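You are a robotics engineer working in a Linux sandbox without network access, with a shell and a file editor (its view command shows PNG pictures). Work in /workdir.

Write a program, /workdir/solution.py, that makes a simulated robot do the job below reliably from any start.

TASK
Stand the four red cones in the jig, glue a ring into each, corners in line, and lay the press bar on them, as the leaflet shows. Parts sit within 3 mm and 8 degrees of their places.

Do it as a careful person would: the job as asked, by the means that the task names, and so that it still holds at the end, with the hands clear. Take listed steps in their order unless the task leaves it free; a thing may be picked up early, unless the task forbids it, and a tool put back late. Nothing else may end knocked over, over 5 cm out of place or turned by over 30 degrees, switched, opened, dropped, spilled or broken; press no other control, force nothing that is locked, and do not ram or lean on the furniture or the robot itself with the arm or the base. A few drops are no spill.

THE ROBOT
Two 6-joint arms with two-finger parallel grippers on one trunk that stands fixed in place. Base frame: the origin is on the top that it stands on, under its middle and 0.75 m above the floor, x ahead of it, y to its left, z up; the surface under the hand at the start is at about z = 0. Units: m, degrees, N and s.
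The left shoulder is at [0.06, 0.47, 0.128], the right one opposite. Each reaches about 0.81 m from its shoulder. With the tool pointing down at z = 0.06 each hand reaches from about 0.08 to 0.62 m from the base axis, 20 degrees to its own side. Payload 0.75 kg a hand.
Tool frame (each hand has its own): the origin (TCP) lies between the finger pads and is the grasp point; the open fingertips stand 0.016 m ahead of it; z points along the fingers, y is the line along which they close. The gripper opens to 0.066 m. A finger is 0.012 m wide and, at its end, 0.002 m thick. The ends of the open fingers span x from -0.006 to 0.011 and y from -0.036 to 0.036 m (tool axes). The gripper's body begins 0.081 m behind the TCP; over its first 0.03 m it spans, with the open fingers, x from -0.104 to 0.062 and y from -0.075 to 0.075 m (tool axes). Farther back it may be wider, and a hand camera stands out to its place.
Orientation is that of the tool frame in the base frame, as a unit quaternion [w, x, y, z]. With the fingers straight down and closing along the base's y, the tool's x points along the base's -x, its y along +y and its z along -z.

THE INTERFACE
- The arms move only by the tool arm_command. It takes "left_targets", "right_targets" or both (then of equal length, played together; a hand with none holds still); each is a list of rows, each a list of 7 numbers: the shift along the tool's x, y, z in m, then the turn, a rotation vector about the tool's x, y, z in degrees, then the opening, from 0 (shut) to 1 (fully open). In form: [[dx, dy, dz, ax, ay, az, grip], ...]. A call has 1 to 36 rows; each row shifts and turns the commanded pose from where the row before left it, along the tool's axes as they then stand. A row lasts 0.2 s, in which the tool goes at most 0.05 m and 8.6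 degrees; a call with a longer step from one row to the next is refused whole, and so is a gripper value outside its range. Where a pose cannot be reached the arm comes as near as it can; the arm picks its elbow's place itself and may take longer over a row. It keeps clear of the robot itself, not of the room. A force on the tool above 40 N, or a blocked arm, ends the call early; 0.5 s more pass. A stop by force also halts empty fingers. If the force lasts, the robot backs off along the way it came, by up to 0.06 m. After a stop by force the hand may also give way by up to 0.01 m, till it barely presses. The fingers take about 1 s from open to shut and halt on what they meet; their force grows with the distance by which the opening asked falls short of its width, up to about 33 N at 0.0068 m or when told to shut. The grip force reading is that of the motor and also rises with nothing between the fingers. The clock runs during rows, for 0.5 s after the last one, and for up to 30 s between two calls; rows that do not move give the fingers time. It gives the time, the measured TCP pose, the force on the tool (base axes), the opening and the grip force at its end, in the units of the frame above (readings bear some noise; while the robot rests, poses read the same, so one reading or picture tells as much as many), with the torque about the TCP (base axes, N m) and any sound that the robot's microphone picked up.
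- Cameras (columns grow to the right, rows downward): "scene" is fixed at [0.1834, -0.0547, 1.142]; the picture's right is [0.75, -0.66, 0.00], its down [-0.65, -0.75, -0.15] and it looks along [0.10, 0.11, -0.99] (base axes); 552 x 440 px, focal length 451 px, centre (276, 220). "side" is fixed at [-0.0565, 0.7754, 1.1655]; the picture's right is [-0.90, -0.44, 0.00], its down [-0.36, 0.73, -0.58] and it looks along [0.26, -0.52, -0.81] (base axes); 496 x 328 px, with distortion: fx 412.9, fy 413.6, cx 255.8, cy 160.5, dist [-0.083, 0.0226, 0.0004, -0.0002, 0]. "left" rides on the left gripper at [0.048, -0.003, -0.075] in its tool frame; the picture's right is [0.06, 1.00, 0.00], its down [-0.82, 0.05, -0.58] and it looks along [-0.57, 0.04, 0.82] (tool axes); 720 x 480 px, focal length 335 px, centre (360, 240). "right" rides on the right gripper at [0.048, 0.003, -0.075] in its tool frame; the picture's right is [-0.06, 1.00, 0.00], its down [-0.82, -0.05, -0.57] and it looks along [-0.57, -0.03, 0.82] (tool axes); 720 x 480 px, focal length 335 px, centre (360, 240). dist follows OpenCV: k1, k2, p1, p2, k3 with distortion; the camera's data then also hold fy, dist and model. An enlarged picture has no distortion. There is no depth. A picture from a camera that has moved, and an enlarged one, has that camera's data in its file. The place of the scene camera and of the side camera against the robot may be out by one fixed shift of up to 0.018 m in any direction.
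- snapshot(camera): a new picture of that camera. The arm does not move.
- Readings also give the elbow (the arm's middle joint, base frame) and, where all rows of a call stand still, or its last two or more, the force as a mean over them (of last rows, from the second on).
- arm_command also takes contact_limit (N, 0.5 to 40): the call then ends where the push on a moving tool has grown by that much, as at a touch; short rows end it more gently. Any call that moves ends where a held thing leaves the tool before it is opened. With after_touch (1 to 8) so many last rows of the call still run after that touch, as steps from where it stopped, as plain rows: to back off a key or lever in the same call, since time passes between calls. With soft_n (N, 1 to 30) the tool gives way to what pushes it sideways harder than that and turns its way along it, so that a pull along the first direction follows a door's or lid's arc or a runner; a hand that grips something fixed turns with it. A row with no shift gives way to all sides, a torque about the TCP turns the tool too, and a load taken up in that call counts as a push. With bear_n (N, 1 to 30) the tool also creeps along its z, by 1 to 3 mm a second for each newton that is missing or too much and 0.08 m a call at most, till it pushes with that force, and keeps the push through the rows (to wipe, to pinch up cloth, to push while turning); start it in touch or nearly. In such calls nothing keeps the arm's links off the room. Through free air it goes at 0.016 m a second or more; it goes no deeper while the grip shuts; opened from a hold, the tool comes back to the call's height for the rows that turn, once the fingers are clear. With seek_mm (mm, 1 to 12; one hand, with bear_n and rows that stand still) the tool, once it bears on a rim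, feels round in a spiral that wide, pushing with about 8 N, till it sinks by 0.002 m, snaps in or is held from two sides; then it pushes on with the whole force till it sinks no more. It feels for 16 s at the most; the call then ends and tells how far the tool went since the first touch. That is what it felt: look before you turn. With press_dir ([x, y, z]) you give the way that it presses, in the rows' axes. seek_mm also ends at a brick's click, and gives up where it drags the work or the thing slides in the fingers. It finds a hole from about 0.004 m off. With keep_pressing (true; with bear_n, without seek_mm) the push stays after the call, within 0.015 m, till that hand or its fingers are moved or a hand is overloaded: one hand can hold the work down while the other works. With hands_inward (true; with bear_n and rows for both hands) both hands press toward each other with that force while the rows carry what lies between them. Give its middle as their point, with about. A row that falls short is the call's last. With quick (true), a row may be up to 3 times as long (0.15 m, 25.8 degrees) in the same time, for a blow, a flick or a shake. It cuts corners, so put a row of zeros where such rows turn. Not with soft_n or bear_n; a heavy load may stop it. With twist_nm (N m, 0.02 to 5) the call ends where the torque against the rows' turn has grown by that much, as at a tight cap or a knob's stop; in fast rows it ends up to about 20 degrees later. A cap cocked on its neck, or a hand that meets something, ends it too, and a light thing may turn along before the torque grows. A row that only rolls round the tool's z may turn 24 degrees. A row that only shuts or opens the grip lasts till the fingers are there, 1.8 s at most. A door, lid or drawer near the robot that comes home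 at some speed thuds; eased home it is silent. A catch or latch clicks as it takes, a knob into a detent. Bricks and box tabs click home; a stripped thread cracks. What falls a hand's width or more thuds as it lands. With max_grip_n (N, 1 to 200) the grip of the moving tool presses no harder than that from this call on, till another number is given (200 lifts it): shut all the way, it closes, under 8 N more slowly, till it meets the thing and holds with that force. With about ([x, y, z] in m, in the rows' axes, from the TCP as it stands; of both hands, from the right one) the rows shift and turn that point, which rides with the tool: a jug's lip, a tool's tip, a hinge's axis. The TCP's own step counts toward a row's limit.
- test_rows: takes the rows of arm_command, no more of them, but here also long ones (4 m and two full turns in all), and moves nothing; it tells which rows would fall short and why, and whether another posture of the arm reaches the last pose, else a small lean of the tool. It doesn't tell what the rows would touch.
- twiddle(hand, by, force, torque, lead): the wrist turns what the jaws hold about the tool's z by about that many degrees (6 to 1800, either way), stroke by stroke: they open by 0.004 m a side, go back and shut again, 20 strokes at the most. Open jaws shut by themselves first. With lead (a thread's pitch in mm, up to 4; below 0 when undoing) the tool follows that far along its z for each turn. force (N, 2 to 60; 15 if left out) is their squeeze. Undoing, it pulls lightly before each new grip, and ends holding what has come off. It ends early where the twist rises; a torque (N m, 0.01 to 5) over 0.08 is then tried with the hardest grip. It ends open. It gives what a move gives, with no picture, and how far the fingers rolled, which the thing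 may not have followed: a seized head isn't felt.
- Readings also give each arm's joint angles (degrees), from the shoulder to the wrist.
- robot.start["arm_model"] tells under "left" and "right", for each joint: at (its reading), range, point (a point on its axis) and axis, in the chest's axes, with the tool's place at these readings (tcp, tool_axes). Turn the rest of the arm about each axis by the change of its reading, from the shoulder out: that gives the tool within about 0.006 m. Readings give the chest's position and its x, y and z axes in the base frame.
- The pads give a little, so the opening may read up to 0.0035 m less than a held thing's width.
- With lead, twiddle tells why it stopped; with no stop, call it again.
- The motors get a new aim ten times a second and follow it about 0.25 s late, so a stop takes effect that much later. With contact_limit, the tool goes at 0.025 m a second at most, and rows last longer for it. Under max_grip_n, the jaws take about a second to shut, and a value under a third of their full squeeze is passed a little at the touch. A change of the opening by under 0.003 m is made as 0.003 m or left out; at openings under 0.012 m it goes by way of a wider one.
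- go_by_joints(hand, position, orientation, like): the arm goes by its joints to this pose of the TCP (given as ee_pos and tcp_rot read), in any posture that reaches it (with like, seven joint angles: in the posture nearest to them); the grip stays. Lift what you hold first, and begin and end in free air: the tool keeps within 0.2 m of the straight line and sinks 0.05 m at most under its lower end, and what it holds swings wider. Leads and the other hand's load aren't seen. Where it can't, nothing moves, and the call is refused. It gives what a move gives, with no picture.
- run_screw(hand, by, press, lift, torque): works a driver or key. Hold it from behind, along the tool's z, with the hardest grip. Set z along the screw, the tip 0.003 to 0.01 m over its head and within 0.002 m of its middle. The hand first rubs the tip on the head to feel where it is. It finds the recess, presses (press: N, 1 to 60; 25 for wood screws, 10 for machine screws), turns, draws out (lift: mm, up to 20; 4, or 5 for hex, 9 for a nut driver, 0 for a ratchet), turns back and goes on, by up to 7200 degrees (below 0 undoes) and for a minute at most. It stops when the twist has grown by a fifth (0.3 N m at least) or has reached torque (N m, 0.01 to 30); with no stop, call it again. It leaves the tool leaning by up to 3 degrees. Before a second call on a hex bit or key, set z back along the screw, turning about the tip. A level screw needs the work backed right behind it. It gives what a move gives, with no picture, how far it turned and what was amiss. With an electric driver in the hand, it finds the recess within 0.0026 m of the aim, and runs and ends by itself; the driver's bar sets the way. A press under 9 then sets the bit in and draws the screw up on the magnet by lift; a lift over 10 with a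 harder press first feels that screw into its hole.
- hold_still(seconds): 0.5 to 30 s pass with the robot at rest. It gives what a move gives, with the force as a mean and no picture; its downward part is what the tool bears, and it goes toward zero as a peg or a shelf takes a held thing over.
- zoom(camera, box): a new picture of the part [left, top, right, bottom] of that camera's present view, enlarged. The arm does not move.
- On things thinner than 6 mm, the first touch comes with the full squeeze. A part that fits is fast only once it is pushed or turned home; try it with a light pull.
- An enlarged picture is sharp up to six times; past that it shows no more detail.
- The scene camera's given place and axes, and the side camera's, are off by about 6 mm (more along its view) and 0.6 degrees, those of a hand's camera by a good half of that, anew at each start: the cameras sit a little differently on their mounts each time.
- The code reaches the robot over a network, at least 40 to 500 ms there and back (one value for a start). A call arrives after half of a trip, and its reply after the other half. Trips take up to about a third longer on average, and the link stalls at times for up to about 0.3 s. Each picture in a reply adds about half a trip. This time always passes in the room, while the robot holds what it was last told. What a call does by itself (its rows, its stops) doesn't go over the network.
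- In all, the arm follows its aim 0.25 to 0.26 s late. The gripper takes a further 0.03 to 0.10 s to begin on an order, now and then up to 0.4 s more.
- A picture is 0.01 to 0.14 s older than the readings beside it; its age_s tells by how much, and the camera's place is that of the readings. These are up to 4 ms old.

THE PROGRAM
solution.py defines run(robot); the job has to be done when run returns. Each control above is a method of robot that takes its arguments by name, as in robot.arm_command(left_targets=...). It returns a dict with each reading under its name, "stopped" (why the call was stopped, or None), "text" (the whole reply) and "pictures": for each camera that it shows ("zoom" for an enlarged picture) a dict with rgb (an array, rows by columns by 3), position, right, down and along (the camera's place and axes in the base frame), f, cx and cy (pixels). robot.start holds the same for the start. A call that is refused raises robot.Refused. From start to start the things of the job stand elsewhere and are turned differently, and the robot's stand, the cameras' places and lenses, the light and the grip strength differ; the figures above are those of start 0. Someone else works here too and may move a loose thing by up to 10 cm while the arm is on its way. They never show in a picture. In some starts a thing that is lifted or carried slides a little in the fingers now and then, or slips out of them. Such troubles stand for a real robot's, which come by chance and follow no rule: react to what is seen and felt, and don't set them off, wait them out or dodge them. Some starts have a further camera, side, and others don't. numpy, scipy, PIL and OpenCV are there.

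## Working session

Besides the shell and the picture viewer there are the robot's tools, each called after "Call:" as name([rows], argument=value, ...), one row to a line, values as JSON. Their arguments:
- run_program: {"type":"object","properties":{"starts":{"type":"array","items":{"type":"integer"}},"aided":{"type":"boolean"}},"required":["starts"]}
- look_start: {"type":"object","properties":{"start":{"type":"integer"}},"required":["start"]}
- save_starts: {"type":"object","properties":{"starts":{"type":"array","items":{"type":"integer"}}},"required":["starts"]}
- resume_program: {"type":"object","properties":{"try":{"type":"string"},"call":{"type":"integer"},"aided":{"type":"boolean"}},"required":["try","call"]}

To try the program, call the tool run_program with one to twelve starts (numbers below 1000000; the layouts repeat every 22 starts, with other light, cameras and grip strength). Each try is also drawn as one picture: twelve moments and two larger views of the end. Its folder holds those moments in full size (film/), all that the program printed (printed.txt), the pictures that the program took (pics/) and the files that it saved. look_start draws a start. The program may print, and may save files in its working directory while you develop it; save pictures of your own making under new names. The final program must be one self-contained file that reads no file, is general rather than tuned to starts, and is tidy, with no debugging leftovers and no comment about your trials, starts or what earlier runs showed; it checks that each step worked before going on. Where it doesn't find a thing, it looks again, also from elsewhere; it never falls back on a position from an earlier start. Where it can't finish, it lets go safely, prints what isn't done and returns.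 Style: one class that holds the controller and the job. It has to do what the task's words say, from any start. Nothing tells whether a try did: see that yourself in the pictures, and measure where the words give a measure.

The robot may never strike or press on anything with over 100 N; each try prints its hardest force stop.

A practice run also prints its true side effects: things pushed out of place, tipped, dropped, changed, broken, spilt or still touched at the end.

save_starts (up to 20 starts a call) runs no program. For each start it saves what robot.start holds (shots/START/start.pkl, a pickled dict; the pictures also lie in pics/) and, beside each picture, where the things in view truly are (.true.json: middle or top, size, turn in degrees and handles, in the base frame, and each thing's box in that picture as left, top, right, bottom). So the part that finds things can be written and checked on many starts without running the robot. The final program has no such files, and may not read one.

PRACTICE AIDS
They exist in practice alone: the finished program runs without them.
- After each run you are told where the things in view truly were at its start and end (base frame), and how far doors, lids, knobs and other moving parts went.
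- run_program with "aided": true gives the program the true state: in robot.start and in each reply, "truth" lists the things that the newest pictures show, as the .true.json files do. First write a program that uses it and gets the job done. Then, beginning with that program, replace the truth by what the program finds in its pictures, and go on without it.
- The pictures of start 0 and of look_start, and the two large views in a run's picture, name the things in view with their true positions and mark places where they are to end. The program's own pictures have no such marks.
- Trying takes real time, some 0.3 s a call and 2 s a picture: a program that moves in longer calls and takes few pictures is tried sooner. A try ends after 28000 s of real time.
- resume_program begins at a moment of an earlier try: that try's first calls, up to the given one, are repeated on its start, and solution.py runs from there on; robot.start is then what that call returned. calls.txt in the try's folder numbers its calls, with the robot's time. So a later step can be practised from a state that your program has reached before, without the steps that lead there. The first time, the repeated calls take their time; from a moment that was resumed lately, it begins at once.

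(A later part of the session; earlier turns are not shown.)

View /workdir/v/a.png

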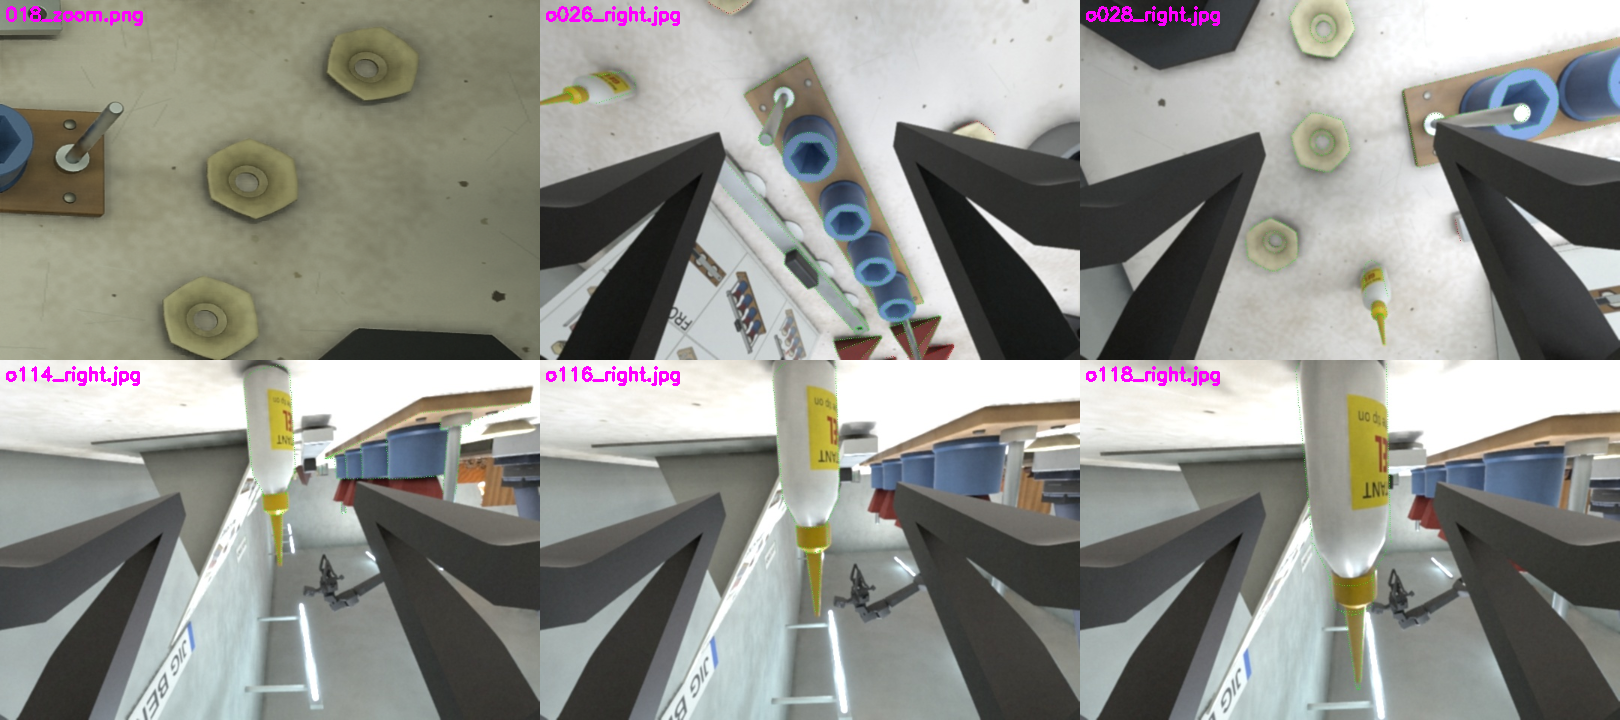

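```bash
cd /workdir; ls; wc -l src/*; cat mk.sh; cat src/a_head.py src/b_geom.py src/c_models.py
```

```text
dev
lg
mk.sh
pics
runs
shots
solution.py
src
src_v1
src_v2
src_v3
src_v4
src_v5
src_v6
src_v7
start0
v
    16 src/a_head.py
    82 src/b_geom.py
   176 src/c_models.py
   293 src/d_vision.py
   148 src/e_arm.py
   719 src/f_core.py
   567 src/g_job.py
  2001 total
#!/bin/bash
# mk.sh final | mk.sh [experiment.py]
cd /workdir
if [ "$1" = final ]; then cat src/*.py > solution.py; else cat src/*.py dev/harness.py $1 > solution.py; fi
python3 -c "import ast;ast.parse(open('solution.py').read())"
"""Stand four cones in the jig, glue a ring into each and lay the press bar on them.

Every part is found by fitting the edges of a solid model to the pictures. The same fits
calibrate the arms, whose readings differ from where the hands truly are.
Lengths are in metres, angles in degrees; a twist is three degrees and three millimetres.
"""
import itertools
from collections import Counter
from functools import partial
from types import SimpleNamespace as Record

import cv2
import numpy as np
from scipy.spatial import ConvexHull, KDTree
from scipy.spatial.transform import Rotation

# ---------------------------------------------------------------- geometry

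X, Y, Z = np.eye(3)
inv = np.linalg.inv
norm = np.linalg.norm


def turn(vector):
    """Rotation matrix of a rotation vector."""
    return Rotation.from_rotvec(np.asarray(vector, float), degrees=True).as_matrix()


def rotvec(matrix):
    return Rotation.from_matrix(matrix[:3, :3]).as_rotvec(degrees=True)


def pose(position=(0, 0, 0), rotation=np.eye(3)):
    frame = np.eye(4)
    frame[:3, :3], frame[:3, 3] = rotation, position
    return frame


def spin(vector):
    return pose(rotation=turn(vector))


def carry(frame, points):
    return np.asarray(points) @ frame[:3, :3].T + frame[:3, 3]


def from_twist(twist):
    return pose(np.asarray(twist[3:]) / 1000, turn(twist[:3]))


def to_twist(frame):
    return np.r_[rotvec(frame), frame[:3, 3] * 1000]


def adjoint(frame):
    """Maps a small twist from the given frame into its parent."""
    rotation = frame[:3, :3]
    lever = np.cross(frame[:3, 3] * 1000 * np.pi / 180, rotation.T).T
    return np.block([[rotation, np.zeros((3, 3))], [lever, rotation]])


def spread(*sigmas):
    """Covariance of independent errors."""
    return np.diag(np.square(np.maximum(sigmas, 1e-3)))


def heading(vector):
    return np.degrees(np.arctan2(vector[1], vector[0]))


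def angle_between(a, b):
    return np.degrees(np.arctan2(norm(np.cross(a, b)), np.dot(a, b)))


def wrap(angle, period=360.0):
    return (angle + period / 2) % period - period / 2


def tool_axes(yaw, pitch=0.0, roll=0.0):
    """Fingers down, leant forward by pitch toward the heading yaw, then rolled."""
    return turn(yaw * Z) @ turn((180 - pitch) * Y) @ turn(roll * Z)


def raised(frame, height):
    return pose(height * Z) @ frame


def ramp(value, low, high):
    return np.clip((value - low) / (high - low), 0, 1)


def between(first, last, count):
    """So many poses along the straight way from the first to the last, which is among them."""
    shift, swing = last[:3, 3] - first[:3, 3], rotvec(inv(first) @ last)
    return [pose(first[:3, 3] + share * shift, first[:3, :3] @ turn(share * swing))
            for share in np.arange(1, count + 1) / count]


# ---------------------------------------------------------------- solid models (given in mm)

def circle(radius, z, count=24, y=0.0, phase=0.0, depth=None):
    angles = np.radians(phase + np.arange(count) * 360 / count)
    return np.c_[radius * np.cos(angles), y + (depth or radius) * np.sin(angles), np.full(count, z)]


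def hexagon(radius, z, y=0.0):
    """Corners on the y axis, flats facing x."""
    return circle(radius, z, 6, y, 30)


def block(xs, ys, zs):
    return np.array([[x, y, z] for x in xs for y in ys for z in zs], float)


def solid(colour, *points, marks=(), drawn=None, creases=True, hollow=False):
    """Convex hull of the points with its edges; marks are closed lines on its upper or lower face.

    drawn picks, by their two ends, the edges that are modelled well enough to be fitted.
    Without creases, only the outline and the marks are. A hollow solid is open at the top.
    """
    points = np.vstack(points)
    hull = ConvexHull(points)
    normals = hull.equations[:, :3]
    ends, sides = [], []
    for face, corners in enumerate(hull.simplices):
        for k, other in enumerate(hull.neighbors[face]):
            edge = points[np.delete(corners, k)]
            if other > face and normals[face] @ normals[other] < 0.99999:
                if drawn is None or drawn(edge):
                    ends.append(edge)
                    sides.append((normals[face], normals[other]))
    creased = [creases and a @ b < 0.8 for a, b in sides]
    for line in marks:
        ends += list(np.stack([line, np.roll(line, -1, 0)], 1))
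        sides += [(Z, Z) if line[0, 2] > points[:, 2].min() else (-Z, -Z)] * len(line)
        creased += [True] * len(line)
    return Record(colour=colour, ends=np.reshape(ends, (-1, 2, 3)) / 1000,
                  sides=np.reshape(sides, (-1, 2, 3)), creased=np.array(creased, bool),
                  planes=np.unique(hull.equations.round(6), axis=0) / [1, 1, 1, 1000],
                  corners=points / 1000, hollow=hollow)


SOCKET_Y = np.array([-0.15, -0.05, 0.05, 0.15])
SOCKET_TOP, PIN_Y, PIN_TOP = 0.0645, 0.212, 0.155
JIG = [solid("brown", block((-42, 42), (-235, 235), (0, 12)), drawn=lambda e: e[:, 2].min() > 1)]
JIG += [solid("blue", circle(33.6, 12, y=y), circle(29.1, 64.5, y=y),
              marks=[hexagon(21.6, 64.5, y)], drawn=lambda e: e[:, 2].max() > 13)
        for y in SOCKET_Y * 1000]
JIG += [solid("any", circle(5, 22, 16, y), circle(5, 153, 16, y), circle(4, 155, 16, y),
              drawn=lambda e: e[:, 2].max() > 23) for y in (-212, 212)]
JIG += [solid("any", circle(11, 12, y=y), circle(11, 22, y=y), drawn=lambda e: e[:, 2].max() > 13)
        for y in (-212, 212)]

# The cone's origin is the middle of its mouth, its tip on -z.
CONE = [solid("red", hexagon(41, 0), hexagon(2.3, -99), hollow=True)]

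RING = [solid("cream", circle(15, 0), *(circle(radius, z, 6, phase=phase) for z in (14.5, 16)
                                        for radius, phase in ((29.8, 10), (32.6, 30), (29.8, 50))),
              marks=[circle(13.6, 5.2, 16), circle(8, 3.5, 10), circle(8, 0, 10)],
              drawn=lambda e: e[:, 2].min() > 14, creases=False)]

BAR = [solid("steel", block((-13.8, 13.8), (-228, 228), (12, 24)),
             marks=[circle(6.4, 24, 16, y) for y in (-212, 212)]),
       solid("slate", *(block((x - 11, 11 - x), (y - 34.8, 34.8 - y), (24, 48 - z))
                        for x, y, z in {*itertools.permutations((0, 3.3, 3.3)),
                                        *itertools.permutations((1, 1, 3.3))}), creases=False)]
BAR += [solid("any", circle(27, 0, y=y), circle(27, 2, y=y), circle(10, 10, y=y),
              drawn=lambda e: False) for y in SOCKET_Y * 1000]

BOTTLE = [solid("any", circle(17, 0, depth=11.5), circle(17, 50, depth=11.5), circle(6.8, 63),
                drawn=lambda e: e[:, 2].max() < 1 or np.ptp(e[:, 2]) > 1),
          solid("yellow", circle(7.4, 63, 16), circle(7.4, 72, 16), circle(3.4, 75.4, 16)),
          solid("yellow", circle(3.4, 75.4, 12), circle(0.7, 108, 12))]
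NOZZLE = pose((0, 0, 0.108))
HOLES = np.array([[0, -PIN_Y, 0.012], [0, PIN_Y, 0.012]])
CLOSE_UPS = {"bottle": [NOZZLE[:3, 3]], "bar": HOLES}


# What stands round the work: the robot's own pole and bases, and, from the jig, the bench's walls.
FLOOR = [solid("any", block((-300, 1000), (-1200, 1200), (-100, 0)))]
POLE = [solid("any", circle(24, 0, 12), circle(24, 1100, 12))]
FOOT = [solid("any", circle(55, 0, 12), circle(55, 40, 12))]
PLATE, BASE = ([solid("any", circle(radius, 0, 8, phase=22.5), circle(radius, top, 8, phase=22.5))]
               for radius, top in ((116, 8), (65, 165)))
# An arm refuses to bring its hand, by its own readings, into this room round its base.
NO_ENTRY = [solid("any", circle(radius, 0), circle(radius, top))
            for radius, top in ((122, 73), (65, 205))]
WALLS = [solid("any", block((-700, 600), (-800, -625), (-100, 1000))),
         solid("any", block((430, 600), (-800, 1200), (-100, 1000)))]
LEAFLET = [solid("any", block((225, 430), (-310, 310), [0]), block((345, 430), (-310, 310), [250]))]


def edge_balls(parts):
    """Small balls along a model's outline, to stand for it while it is carried."""
    points = []
    for part in parts:
        for corner, other in itertools.combinations(part.corners[::1 + len(part.corners) // 14], 2):
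            points += list(np.linspace(corner, other, 2 + int(norm(other - corner) / 0.02)))
    points = np.array(points)
    outermost = np.argsort(-norm(points - points.mean(0), axis=1))
    _, first = np.unique((points[outermost] / 0.02).round(), axis=0, return_index=True)
    return np.c_[points[outermost][first], np.full(len(first), 0.001)]


def tumbles(rolls, patches):
    """Poses of a thing whose axis may point anywhere, from its coloured patches on that axis."""
    return [spin(yaw * Z) @ spin(tilt * Y) @ spin(roll * Z) @ pose(-patch * Z)
            for tilt, roll, patch in itertools.product(range(0, 181, 30), rolls, patches)
            for yaw in np.linspace(0, 360, round(1 + 11 * np.sin(np.radians(tilt))), endpoint=False)]


def kind(parts, count, patch, headings, rest=np.eye(4), tumbled=(), usual=0.75, least=30,
         rough=0.004, vague=(0,) * 6):
    """A sort of thing, which shows as a patch of a colour, a radius and a height.

    rest is its usual pose from the spot on the bench under that patch, to be tried at the headings;
    tumbled are the poses to try after a fall. usual is the share of its edges that a good fit finds;
    a view must show at least so many points of them. rough is the share by which its distance,
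    judged by its size, may be out, and vague a twist of it that the scene camera can't tell.
    """
    balls = edge_balls(parts)
    return Record(parts=parts, count=count, colour=patch[0], radius=patch[1], height=patch[2],
                  headings=sorted(headings, key=abs), rest=rest, tumbled=tumbled, usual=usual,
                  least=least, rough=rough, vague=vague, balls=balls,
                  span=1.2 * norm(carry(rest, balls[:, :3]), axis=1).max())


KINDS = {
    "jig": kind(JIG, 1, ("blue", 0.03, 0.05), [0], pose(0.05 * Y), usual=0.7),
    "cone": kind(CONE, 4, ("red", 0.03, 0.03), range(-180, 180, 24),
                 pose((0.027, 0, 0.0336), turn(71.3 * Y)), tumbles((0, 30), [-0.03])),
    "bar": kind(BAR, 1, ("slate", 0.014, 0.045), range(-90, 90, 10), usual=0.7,
                tumbled=[spin(yaw * Z) @ pose(-0.04 * Z) for yaw in range(-90, 90, 10)],
                vague=(0, 15, 0, -6.3, 0, 0)),
    "ring": kind(RING, 4, ("cream", 0.028, 0.015), (0, 20, 40), tumbled=tumbles((0, 30), [0.01]),
                 least=20, rough=0.015),
    "bottle": kind(BOTTLE, 1, ("yellow", 0.009, 0.055), (45, 90, 135, 180), usual=0.65,
                   tumbled=tumbles((0, 90), (0.025, 0.075)), least=10, rough=0.06),
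}


def label_of(name):
    return name.split()[0]


def kind_of(name):
    return KINDS[label_of(name)]


def names_of(label):
    count = KINDS[label].count
    return [label] if count == 1 else [f"{label} {k + 1}" for k in range(count)]


def mirrored(width, colour, points, **options):
    """A pair of finger solids at an opening, in the tool frame."""
    points = np.array(points, float) + [0, width * 500, 0]
    return [solid(colour, points * [1, side, 1], **options) for side in (-1, 1)]


def fingertips(width):
    """The outline of the fingers' ends."""
    points = [[8.9, 0, 16], [-1.1, 0, 16], [8.9, 1.5, 16], [-1.1, 1.5, 16],
              [-10.6, 0, -45], [-10.6, 20, -45], [18.6, 0, -30], [18.6, 20, -30]]
    return mirrored(width, "dark", points, drawn=lambda e: e[:, 2].max() > 0, creases=False)


def finger_shadow(width):
    """A little more than the fingers cover in their camera's picture."""
    return mirrored(width, "dark", np.vstack([block((-2.3, 10), (-1, 2.5), [17]),
                                              block((-13, 21), (-1, 21), [-30]),
                                              block((-17, 29), (-1, 21), [-62])]))
```

```bash
cd /workdir; cat src/d_vision.py
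```

```text
# ---------------------------------------------------------------- pictures

def camera_pose(picture):
    axes = np.array([picture["right"], picture["down"], picture["along"]]).T
    return pose(picture["position"], Rotation.from_matrix(axes).as_matrix())


def lens_of(picture):
    return dict(f=picture["f"], centre=np.array([picture["cx"], picture["cy"]]),
                size=np.array(picture["rgb"].shape[1::-1]))


def white_of(picture):
    """Colour of the bench in a picture, scaled to a mean of one."""
    view = Record(frame=camera_pose(picture), **lens_of(picture))
    rgb = cv2.blur(picture["rgb"].astype(np.float32), (5, 5))[::4, ::4]
    pixels = np.dstack(np.meshgrid(np.arange(rgb.shape[1]), np.arange(rgb.shape[0]))) * 4.0
    spots = on_plane(view, pixels.reshape(-1, 2), 0.0)
    bench = rgb.reshape(-1, 3)[(abs(spots[:, 0] - 0.28) < 0.24) & (abs(spots[:, 1]) < 0.56)]
    if len(bench) < 200:
        bench = rgb.reshape(-1, 3)
    bench = bench[bench.sum(1) >= np.percentile(bench.sum(1), 60)]
    white = np.median(bench / bench.mean(1, keepdims=True), axis=0)
    return white.astype(np.float32)


def make_view(picture, white, frame):
    """A picture scaled so that the bench is about (1, 1, 1), with its camera."""
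    rgb = cv2.GaussianBlur(picture["rgb"].astype(np.float32), (0, 0), 0.9) / white
    level = max(np.percentile(rgb[::4, ::4].mean(2), 80), 110.0)
    return Record(rgb=(rgb / level).astype(np.float32), frame=frame, maps={},
                  balls=np.zeros((0, 4)), **lens_of(picture))


def colour_score(colour, rgb):
    """How well pixels match a named colour, from 0 to 1."""
    logs = np.log(rgb + 0.027)
    red, blue, level = logs[..., 0] - logs[..., 1], logs[..., 2] - logs[..., 1], rgb.mean(-1)
    lit = ramp(level, 0.16, 0.28)
    if colour == "red":
        return ramp(red, 0.3, 0.55) * ramp(blue, -0.4, -0.25)
    if colour == "blue":
        return ramp(blue - red, 0.18, 0.33) * ramp(level, 0.08, 0.16)
    if colour == "brown":
        return ramp(red, 0.05, 0.13) * ramp(-blue, 0.05, 0.13) * ramp(-red, -0.55, -0.35) * lit
    if colour == "cream":
        return ramp(-blue, 0.08, 0.15) * ramp(-red, -0.15, -0.09) * ramp(blue, -0.6, -0.45) * lit
    if colour == "yellow":
        return ramp(-blue, 0.4, 0.65) * ramp(-red, -0.5, -0.35) * lit
    if colour == "steel":
        bluish = ramp(blue - red, 0.02, 0.07) * ramp(red - blue, -0.33, -0.22)
        return np.maximum(bluish * ramp(level, 0.25, 0.4), ramp(level, 1.12, 1.25))
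    if colour == "slate":
        return ramp(-level, -0.8, -0.55) * ramp(-abs(blue - red), -0.35, -0.25)
    if colour == "white":
        return ramp(-red, -0.3, -0.18) * ramp(blue, -0.3, -0.18) * ramp(level, 0.35, 0.5)
    if colour == "dark":
        return ramp(-rgb.max(-1), -0.55, -0.33)
    return np.ones_like(level)


def colour_map(view, colour):
    if colour not in view.maps:
        view.maps[colour] = colour_score(colour, view.rgb)
    return view.maps[colour]


def project(view, points):
    """Pixels of points given in the camera's frame."""
    return points[..., :2] / np.maximum(points[..., 2:], 1e-3) * view.f + view.centre


def pixel_of(view, points):
    return project(view, carry(inv(view.frame), points))


def on_plane(view, pixels, height):
    """Where the rays through the pixels meet a level plane."""
    pixels = np.atleast_2d(pixels)
    rays = np.c_[(pixels - view.centre) / view.f, np.ones(len(pixels))] @ view.frame[:3, :3].T
    origin = view.frame[:3, 3]
    return origin + rays * ((height - origin[2]) / np.minimum(rays[:, 2:], -1e-6))


def in_picture(view, pixels, border=3):
    return ((pixels > border) & (pixels < view.size - border)).all(-1)


def look_up(image, pixels):
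    pixels = (pixels - 0.5).astype(np.float32)
    return cv2.remap(image, pixels[..., 0], pixels[..., 1], cv2.INTER_LINEAR,
                     borderMode=cv2.BORDER_REPLICATE)


def hidden(part, points, eye):
    """Which points the part hides from the eye; all in the part's frame."""
    near = points @ part.planes[:, :3].T + part.planes[:, 3] + 2e-4
    far = part.planes[:, :3] @ eye + part.planes[:, 3] + 2e-4
    crossing = near / np.where(near == far, 1e-9, near - far)
    enter = np.where(near > 0, np.where(far < 0, crossing, 2), 0).max(1)
    leave = np.where((near <= 0) & (far > 0), crossing, 1)
    through_mouth = part.hollow & (enter == 0) & (part.planes[leave.argmin(1), 2] > 0.99)
    return (enter < leave.min(1)) & ~through_mouth


def behind_balls(view, points):
    """Which points, given in the camera's frame, the balls that stand for the arms hide."""
    distance = norm(points, axis=1, keepdims=True)
    ahead = points / distance @ view.balls[:, :3].T
    aside = (view.balls[:, :3] ** 2).sum(1) - ahead ** 2
    return ((aside < view.balls[:, 3] ** 2) & (ahead > 0) & (ahead < distance)).any(1)


def visible_edges(view, parts, relative, blockers=(), step=5.0):
    """Points along the edges that the camera sees of a model at a pose relative to it.

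    blockers are pairs of another model and its pose relative to the camera.
    """
    eye = inv(relative)[:3, 3]
    points, normals, outer, owner = [], [], [], []
    for index, part in enumerate(parts):
        facing = np.einsum("ejk,ek->ej", part.sides, eye - part.ends[:, 0]) > 0
        rim = facing[:, 0] != facing[:, 1]
        ends = carry(relative, part.ends)
        keep = (rim | (facing.all(1) & part.creased)) & (ends[..., 2].min(1) > 0.015)
        pixels = project(view, ends[keep])
        along = pixels[:, 1] - pixels[:, 0]
        length = norm(along, axis=1) + 1e-9
        across = along[:, ::-1] * [1, -1] / length[:, None]
        middle = part.corners.mean(0)
        inward = project(view, carry(relative, 0.98 * part.ends[keep, 0] + 0.02 * middle))
        across *= np.where((across * (inward - pixels[:, 0])).sum(1) > 0, -1, 1)[:, None]
        counts = np.clip(length / step, 1, 90).astype(int) * (length > 1)
        edge = np.repeat(np.arange(len(counts)), counts)
        share = (np.arange(len(edge)) - np.repeat(np.cumsum(counts) - counts, counts) + 0.5)
        share = (share / counts[edge])[:, None]
        points.append(part.ends[keep][edge, 0] * (1 - share) + part.ends[keep][edge, 1] * share)
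        normals.append(across[edge])
        outer.append(rim[keep][edge])
        owner.append(np.full(len(edge), index))
    points, normals, outer, owner = map(np.concatenate, (points, normals, outer, owner))
    seen = in_picture(view, project(view, carry(relative, points)))
    seen &= ~behind_balls(view, carry(relative, points))
    for index, part in enumerate(parts):
        seen[seen] = ~hidden(part, points[seen], eye) | (owner[seen] == index)
    for others, place in blockers:
        theirs = carry(inv(place) @ relative, points)
        for part in others:
            seen[seen] = ~hidden(part, theirs[seen], inv(place)[:3, 3])
    colours = np.array([part.colour for part in parts])[owner[seen]]
    return Record(points=points[seen], normals=normals[seen], outer=outer[seen], colours=colours)


def edge_evidence(view, edges, pixels, reach):
    """Strength of a fitting edge in the picture at offsets along each point's normal."""
    offsets = np.arange(-reach - 3, reach + 3.01, 0.5)
    lines = pixels[:, None] + offsets[:, None] * edges.normals[:, None]
    sideways = edges.normals[:, None, ::-1] * [1.5, -1.5]
    profile = sum(look_up(view.rgb, lines + k * sideways) for k in (-1, 0, 1)) / 3
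    logs = np.log(profile + 0.15)
    change = logs[:, 7:-5] - logs[:, 5:-7]
    grey = change.mean(2, keepdims=True)
    slope = np.sqrt(grey[..., 0] ** 2 + 6 * ((change - grey) ** 2).sum(2))
    match = np.ones(profile.shape[:2], np.float32)
    for colour in set(edges.colours):
        match[edges.colours == colour] = colour_score(colour, profile[edges.colours == colour])
    inside, outside = match[:, :-12], match[:, 12:]
    plain = (edges.colours == "any")[:, None]
    fitting = np.where(edges.outer[:, None], inside * (1 - 0.7 * outside),
                       0.7 * np.maximum(inside, outside))
    return offsets[6:-6], slope, np.where(plain, 0.5, fitting)


def match_edges(view, edges, pixels, reach):
    """The offset of the picture's edge from each point, and a weight for it."""
    offsets, slope, fitting = edge_evidence(view, edges, pixels, reach)
    strength = slope / (slope + 0.04) * (0.08 + 0.92 * fitting)
    peak = (slope[:, 1:-1] >= slope[:, 2:]) & (slope[:, 1:-1] > slope[:, :-2])
    score = peak * strength[:, 1:-1] * np.exp(-0.5 * (offsets[1:-1] / reach) ** 2)
    best, rows = score.argmax(1) + 1, np.arange(len(pixels))
    before, top, after = (slope[rows, best + k] for k in (-1, 0, 1))
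    shift = np.clip(0.25 * (before - after) / np.minimum(before - 2 * top + after, -1e-6), -1, 1)
    return offsets[best] + shift, strength[rows, best] * (score.max(1) > 0.03)


def best_shift(view, edges, pixels, reach):
    """The shift in the picture, within reach, that lays the model's outline on its colour."""
    stride = max(1.5, reach / 22)
    steps = np.arange(-reach, reach + 0.1, stride)
    shifts = np.dstack(np.meshgrid(steps, steps)).reshape(-1, 2)
    score = np.zeros(len(shifts))
    for colour in set(edges.colours) - {"any"}:
        pick = np.nonzero((edges.colours == colour) & edges.outer)[0]
        if len(pick):
            thin = 1 + len(pick) // 150
            pick = pick[::thin]
            image = cv2.GaussianBlur(colour_map(view, colour), (0, 0), stride)
            spots = pixels[pick] + shifts[:, None]
            gap = edges.normals[pick] * (1.5 + 1.5 * stride)
            score += thin * (look_up(image, spots - gap) - look_up(image, spots + gap)).sum(1)
    score *= 1 - 0.3 * (shifts ** 2).sum(1) / reach ** 2
    return shifts[score.argmax()], stride


def pixel_motion(view, relative, points):
    """Derivative of the points' pixels by a twist of the model."""
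    base = project(view, carry(relative, points))
    moved = [project(view, carry(relative @ from_twist(0.01 * e), points)) for e in np.eye(6)]
    return (np.stack(moved, 2) - base[..., None]) * 100


def fit_once(view, parts, guess, doubt, blockers, start, slack):
    """One run of the edge fit, from coarse to fine, begun at the pose start."""
    lost = Record(share=0.0, count=0, merit=0.0)
    edges = visible_edges(view, parts, start, blockers)
    if len(edges.points) < 12:
        return lost
    prior, relative = inv(doubt), start
    motion = pixel_motion(view, start, edges.points)
    sigma = np.sqrt(np.median(np.einsum("nik,kl,nil->n", motion, doubt, motion)))
    reach = float(np.clip(slack * sigma, 3, 110))
    if reach > 7:
        shift, stride = best_shift(view, edges, project(view, carry(start, edges.points)), reach)
        mean = motion.mean(0)
        gain = doubt @ mean.T @ inv(mean @ doubt @ mean.T + np.eye(2))
        relative = start @ from_twist(gain @ shift)
        reach = min(reach, 6 + 2 * stride + reach / 10)
    for _ in range(16):
        edges = visible_edges(view, parts, relative, blockers)
        if len(edges.points) < 12:
            return lost
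        pixels = project(view, carry(relative, edges.points))
        offsets, weights = match_edges(view, edges, pixels, np.ceil(reach))
        slopes = np.einsum("ni,nik->nk", edges.normals, pixel_motion(view, relative, edges.points))
        strayed, step = to_twist(inv(guess) @ relative), np.zeros(6)
        for scale in (1.0, 0.5, 0.3, 0.25):
            misses = offsets - slopes @ step
            trust = weights / (1 + (misses / max(scale * reach, 0.6)) ** 2) ** 2
            information = (slopes.T * trust) @ slopes * 0.5
            step = np.linalg.solve(information + prior,
                                   0.5 * slopes.T @ (trust * offsets) - prior @ strayed)
        relative = relative @ from_twist(step)
        moved = np.sqrt(np.mean((slopes @ step) ** 2))
        if reach <= 2 and moved < 0.15:
            break
        reach = max(2, reach * (0.75 if moved < reach / 5 else 0.9))
    found = (abs(offsets - slopes @ step) < 1.3) & (weights > 0.12)
    return Record(relative=relative, information=information, pull=prior @ (strayed + step),
                  share=float(found.mean()), count=int(found.sum()), merit=float(trust.mean()))


def fit_model(view, parts, guess, doubt, blockers=(), good=0.7, tries=6, slack=2.5):
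    """Fits a model's edges to the view, from a guess of its pose relative to the camera.

    doubt is the guess's covariance, as a twist of the model. Gives the pose, what the picture
    tells there (curvature and slope of the likelihood) and the share of the edges found.
    """
    best = fit_once(view, parts, guess, doubt, blockers, guess, slack)
    strays = np.random.default_rng(0).standard_normal((tries // 2, 6)) @ np.linalg.cholesky(doubt).T
    for stray in np.stack([strays, -strays], 1).reshape(-1, 6):
        if best.share >= good:
            break
        other = fit_once(view, parts, guess, doubt, blockers, guess @ from_twist(stray), slack)
        if other.merit * other.count > best.merit * best.count:
            best = other
    return best


def ranked(fits):
    """The fits that found enough edges to go by, best first."""
    return sorted((fit for fit in fits if fit.count >= 24), key=lambda fit: -fit.merit * fit.count)


def colour_spots(view, sort, known=()):
    """Places over the bench, best first, where a patch like that of a sort of thing lies.

    What the things at the known places cover is left out.
    """
    image, cell = colour_map(view, sort.colour).copy(), 0.004
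    for place, part in itertools.product(known, sort.parts):
        corners = carry(inv(view.frame) @ place, part.corners)
        if corners[:, 2].min() > 0.02:
            cv2.fillConvexPoly(image, cv2.convexHull(project(view, corners).astype(np.int32)), 0)
    xs, ys = np.meshgrid(np.arange(-0.05, 0.66, cell), np.arange(-0.7, 0.62, cell))
    plane = np.dstack([xs, ys, np.full(xs.shape, sort.height)])
    pixels = pixel_of(view, plane)
    plan = look_up(image, pixels) * in_picture(view, pixels, 0)
    near, far = (cv2.GaussianBlur(plan, (0, 0), k * sort.radius / cell) for k in (0.7, 1.6))
    patch = near - far
    peaks = (patch > 0.07) & (patch >= cv2.dilate(patch, np.ones((11, 11))))
    return plane[peaks][np.argsort(-patch[peaks])]
```

```bash
cd /workdir; cat src/e_arm.py
```

```text
# ---------------------------------------------------------------- the arms

SIDE = {"left": 1, "right": -1}
SHOULDER = {hand: np.array([0.0603, 0.47 * side, 0.128]) for hand, side in SIDE.items()}
FOOTING = {hand: pose(shoulder * [1, 1, 0]) for hand, shoulder in SHOULDER.items()}
STANDS = [(FOOT, pose())] + [(BASE, footing) for footing in FOOTING.values()]
AXES = np.array([Z, Y, Y, Z, Y, Z])
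LINKS = np.array([[0, 0, 0], [0.06, 0, 0.3], [0, 0, 0], [0, 0, 0.3], [0, 0, 0], [0, 0, 0.1998]])
LOWEST = np.array([-170, -100, 20, -170, 10, -168])
HIGHEST = np.array([170, 67, 170, 170, 122, 168])
PLAY = np.array([0.28, 0.52, 0.32, 0.1, 0.08, 0.24])
FULL_OPENING = 0.066
CAMERA_MOUNT = {"left": pose((0.048, -0.003, -0.0743), turn((-28.09, -26.47, 83.63))),
                "right": pose((0.048, 0.003, -0.0743), turn((-26.9, -28.55, 90.22)))}

# Balls that cover the arm, as x, y, z and radius in mm.
UPPER_ARM = np.array([[0, 0, z, 42] for z in (120, 180, 240, 300)] + [[60, 0, 300, 45]]) / 1000
FOREARM = np.array([[0, 0, z, 40] for z in (50, 100, 150, 200, 250, 300)]) / 1000
RAIL = ((14, 10, -96, 16), (9, 34, -96, 16), (4, 58, -96, 16), (11, 69, -87, 7))
GRIPPER = np.array([[x * a, y * b, z, radius] for x, y, z, radius in RAIL for a in (-1, 1) for b in (-1, 1)]
                   + [[0, 0, z, 36] for z in (-125, -160)] + [[52, 0, -90, 16]]
                   + [[x, y, -120, 25] for x in (-55, -85) for y in (-14, 14)]) / 1000
FINGER = np.array([[3.5 + side * x, y, z, radius] for side in (-1, 1) for x, y, z, radius in
                   ((3, 1.5, 14, 2), (4, 2.5, 6, 3.5), (5.5, 3.5, -4, 5), (7, 5.5, -17, 7),
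                    (8.5, 8, -33, 10), (11, 10, -50, 12), (14, 11, -67, 14))]) / 1000
# The part of a finger that counts when its tip reaches along the bench toward the arm's own base.
KNUCKLE = np.array([[0, 0, -30, 18]]) / 1000


def other_hand(hand):
    return "left" if hand == "right" else "right"


def joint_signs(hand):
    """The left arm's readings are mirrored."""
    return np.where(AXES[:, 2] > 0, -SIDE[hand], 1)


def chain(hand, joints):
    """The frame of each joint, turned, and last the tool's; joints may be a whole path."""
    joints = np.asarray(joints, float)
    turns = np.tile(np.eye(4), joints.shape + (1, 1))
    rotations = turn((joints[..., None] * AXES).reshape(-1, 3))
    turns[..., :3, :3] = rotations.reshape(joints.shape + (3, 3))
    frames, frame = [], pose(SHOULDER[hand])
    for k, link in enumerate(LINKS):
        frames.append(frame @ turns[..., k, :, :])
        frame = frames[-1] @ pose(link)
    return frames + [frame]


def solve_arm(hand, tool):
    """Joint angles for a tool pose, with elbow up and wrist bent forward; None out of reach."""
    wrist = tool[:3, 3] - LINKS[5, 2] * tool[:3, 2] - SHOULDER[hand]
    upper, fore, distance = norm(LINKS[1]), LINKS[3, 2], norm(wrist)
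    if not 0.03 < distance < upper + fore:
        return None
    opening = np.arccos((upper ** 2 + distance ** 2 - fore ** 2) / (2 * upper * distance))
    bend = np.arccos((distance ** 2 - upper ** 2 - fore ** 2) / (2 * upper * fore))
    crook = angle_between(LINKS[1], Z)
    arm = [heading(wrist), angle_between(wrist, Z) - np.degrees(opening) - crook,
           np.degrees(bend) + crook]
    rest = (turn(arm[0] * Z) @ turn((arm[1] + arm[2]) * Y)).T @ tool[:3, :3]
    twist, pitch = heading(rest[:, 2]), angle_between(rest[:, 2], Z)
    roll = heading((turn(twist * Z) @ turn(pitch * Y)).T @ rest[:, 0])
    return np.array(arm + [twist, pitch, roll])


def steered(hand, postures, points):
    """The postures with shoulder and elbow turned so that the tool comes to the points."""
    postures = postures.copy()
    for _ in range(5):
        frames = chain(hand, postures)
        tips = frames[-1][:, :3, 3]
        levers = np.stack([np.cross(frame[:, :3, :3] @ axis, tips - frame[:, :3, 3])
                           for frame, axis in zip(frames, AXES[:3])], 1)
        steps = inv(levers @ levers.transpose(0, 2, 1) + 0.001 * np.eye(3)) @ levers @ (points - tips)[..., None]
        postures[:, :3] += np.degrees(steps[..., 0]).clip(-25, 25)
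    return postures.clip(LOWEST + 2, HIGHEST - 2)


def arches(hand, start, goal, tracks):
    """Sets of five postures between two others, which lead the tool along tracks, lifted more or less."""
    postures, points = [], []
    for track, steep, *lifts in itertools.product(tracks, (False, True), *[(0, 0.04, 0.09, 0.15)] * 2):
        gone = np.r_[0, np.cumsum(norm(np.diff(track, axis=0), axis=1))]
        shares = np.array([0.05, 0.28, 0.5, 0.72, 0.95] if steep else [0.14, 0.32, 0.5, 0.68, 0.86])
        marks = gone[-1] * (np.r_[0, shares[1:-1], 1] if steep else shares)
        postures.append(start + shares[:, None] * (goal - start))
        points.append(np.transpose([np.interp(marks, gone, values) for values in track.T])
                      + np.interp(shares, (0.35, 0.65), lifts)[:, None] * Z)
    return steered(hand, np.vstack(postures), np.vstack(points)).reshape(-1, 5, 6)


def lifted(hand, tool, height):
    """A tool pose higher than another, and farther out if that is close beside the arm's base."""
    outward = (tool[:3, 3] - SHOULDER[hand]) * [1, 1, 0]
    return pose(height * (Z + ramp(-norm(outward), -0.16, -0.135) * outward / norm(outward))) @ tool


def leeway(joints):
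    """Degrees left to the nearest joint limit."""
    return np.minimum(joints - LOWEST, HIGHEST - joints).min()


def finger_balls(width, finger=FINGER):
    ball = finger + [0, width / 2, 0, 0]
    return np.vstack([ball, ball * [1, -1, 1, 1]])


def placed_balls(frames, balls):
    """The balls in the base frame, for each of the frames."""
    centres = np.einsum("...ij,kj->...ki", frames[..., :3, :3], balls[:, :3])
    radii = np.broadcast_to(balls[:, 3:], centres.shape[:-1] + (1,))
    return np.concatenate([centres + frames[..., None, :3, 3], radii], -1)


def gap_to_model(parts, place, balls):
    """A lower bound of each ball's distance from a model."""
    local = carry(inv(place), balls[..., :3])
    gaps = np.full(local.shape[:-1], 0.06)
    for part in parts:
        low, high = part.corners.min(0) - 0.1, part.corners.max(0) + 0.1
        near = ((local > low) & (local < high)).all(-1)
        outside = (local[near] @ part.planes[:, :3].T + part.planes[:, 3]).max(1)
        gaps[near] = np.minimum(gaps[near], outside - balls[near][:, 3])
    return gaps


def efforts(hand, path):
    """How many rows each step of a path takes at a brisk pace."""
    tools = chain(hand, path)[-1]
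    cosines = (np.einsum("nij,nij->n", tools[:-1, :3, :3], tools[1:, :3, :3]) - 1) / 2
    return np.max([norm(np.diff(tools[:, :3, 3], axis=0), axis=1) / 0.034,
                   np.degrees(np.arccos(cosines.clip(-1, 1))) / 6.2,
                   abs(np.diff(path, axis=0)).max(1) / 8], axis=0)


def paced(hand, path, speed):
    """The path cut into rows, gently sped up and slowed down; speed 1 is a brisk pace."""
    effort = np.r_[0, np.cumsum(efforts(hand, path) / speed + 1e-6)]
    for count in itertools.count(1):
        steps = np.minimum(1, np.minimum(np.arange(1, count + 1), np.arange(count, 0, -1)) / 3)
        if steps.sum() >= effort[-1]:
            marks = np.cumsum(steps) / steps.sum() * effort[-1]
            return np.stack([np.interp(marks, effort, angles) for angles in path.T], 1)
```

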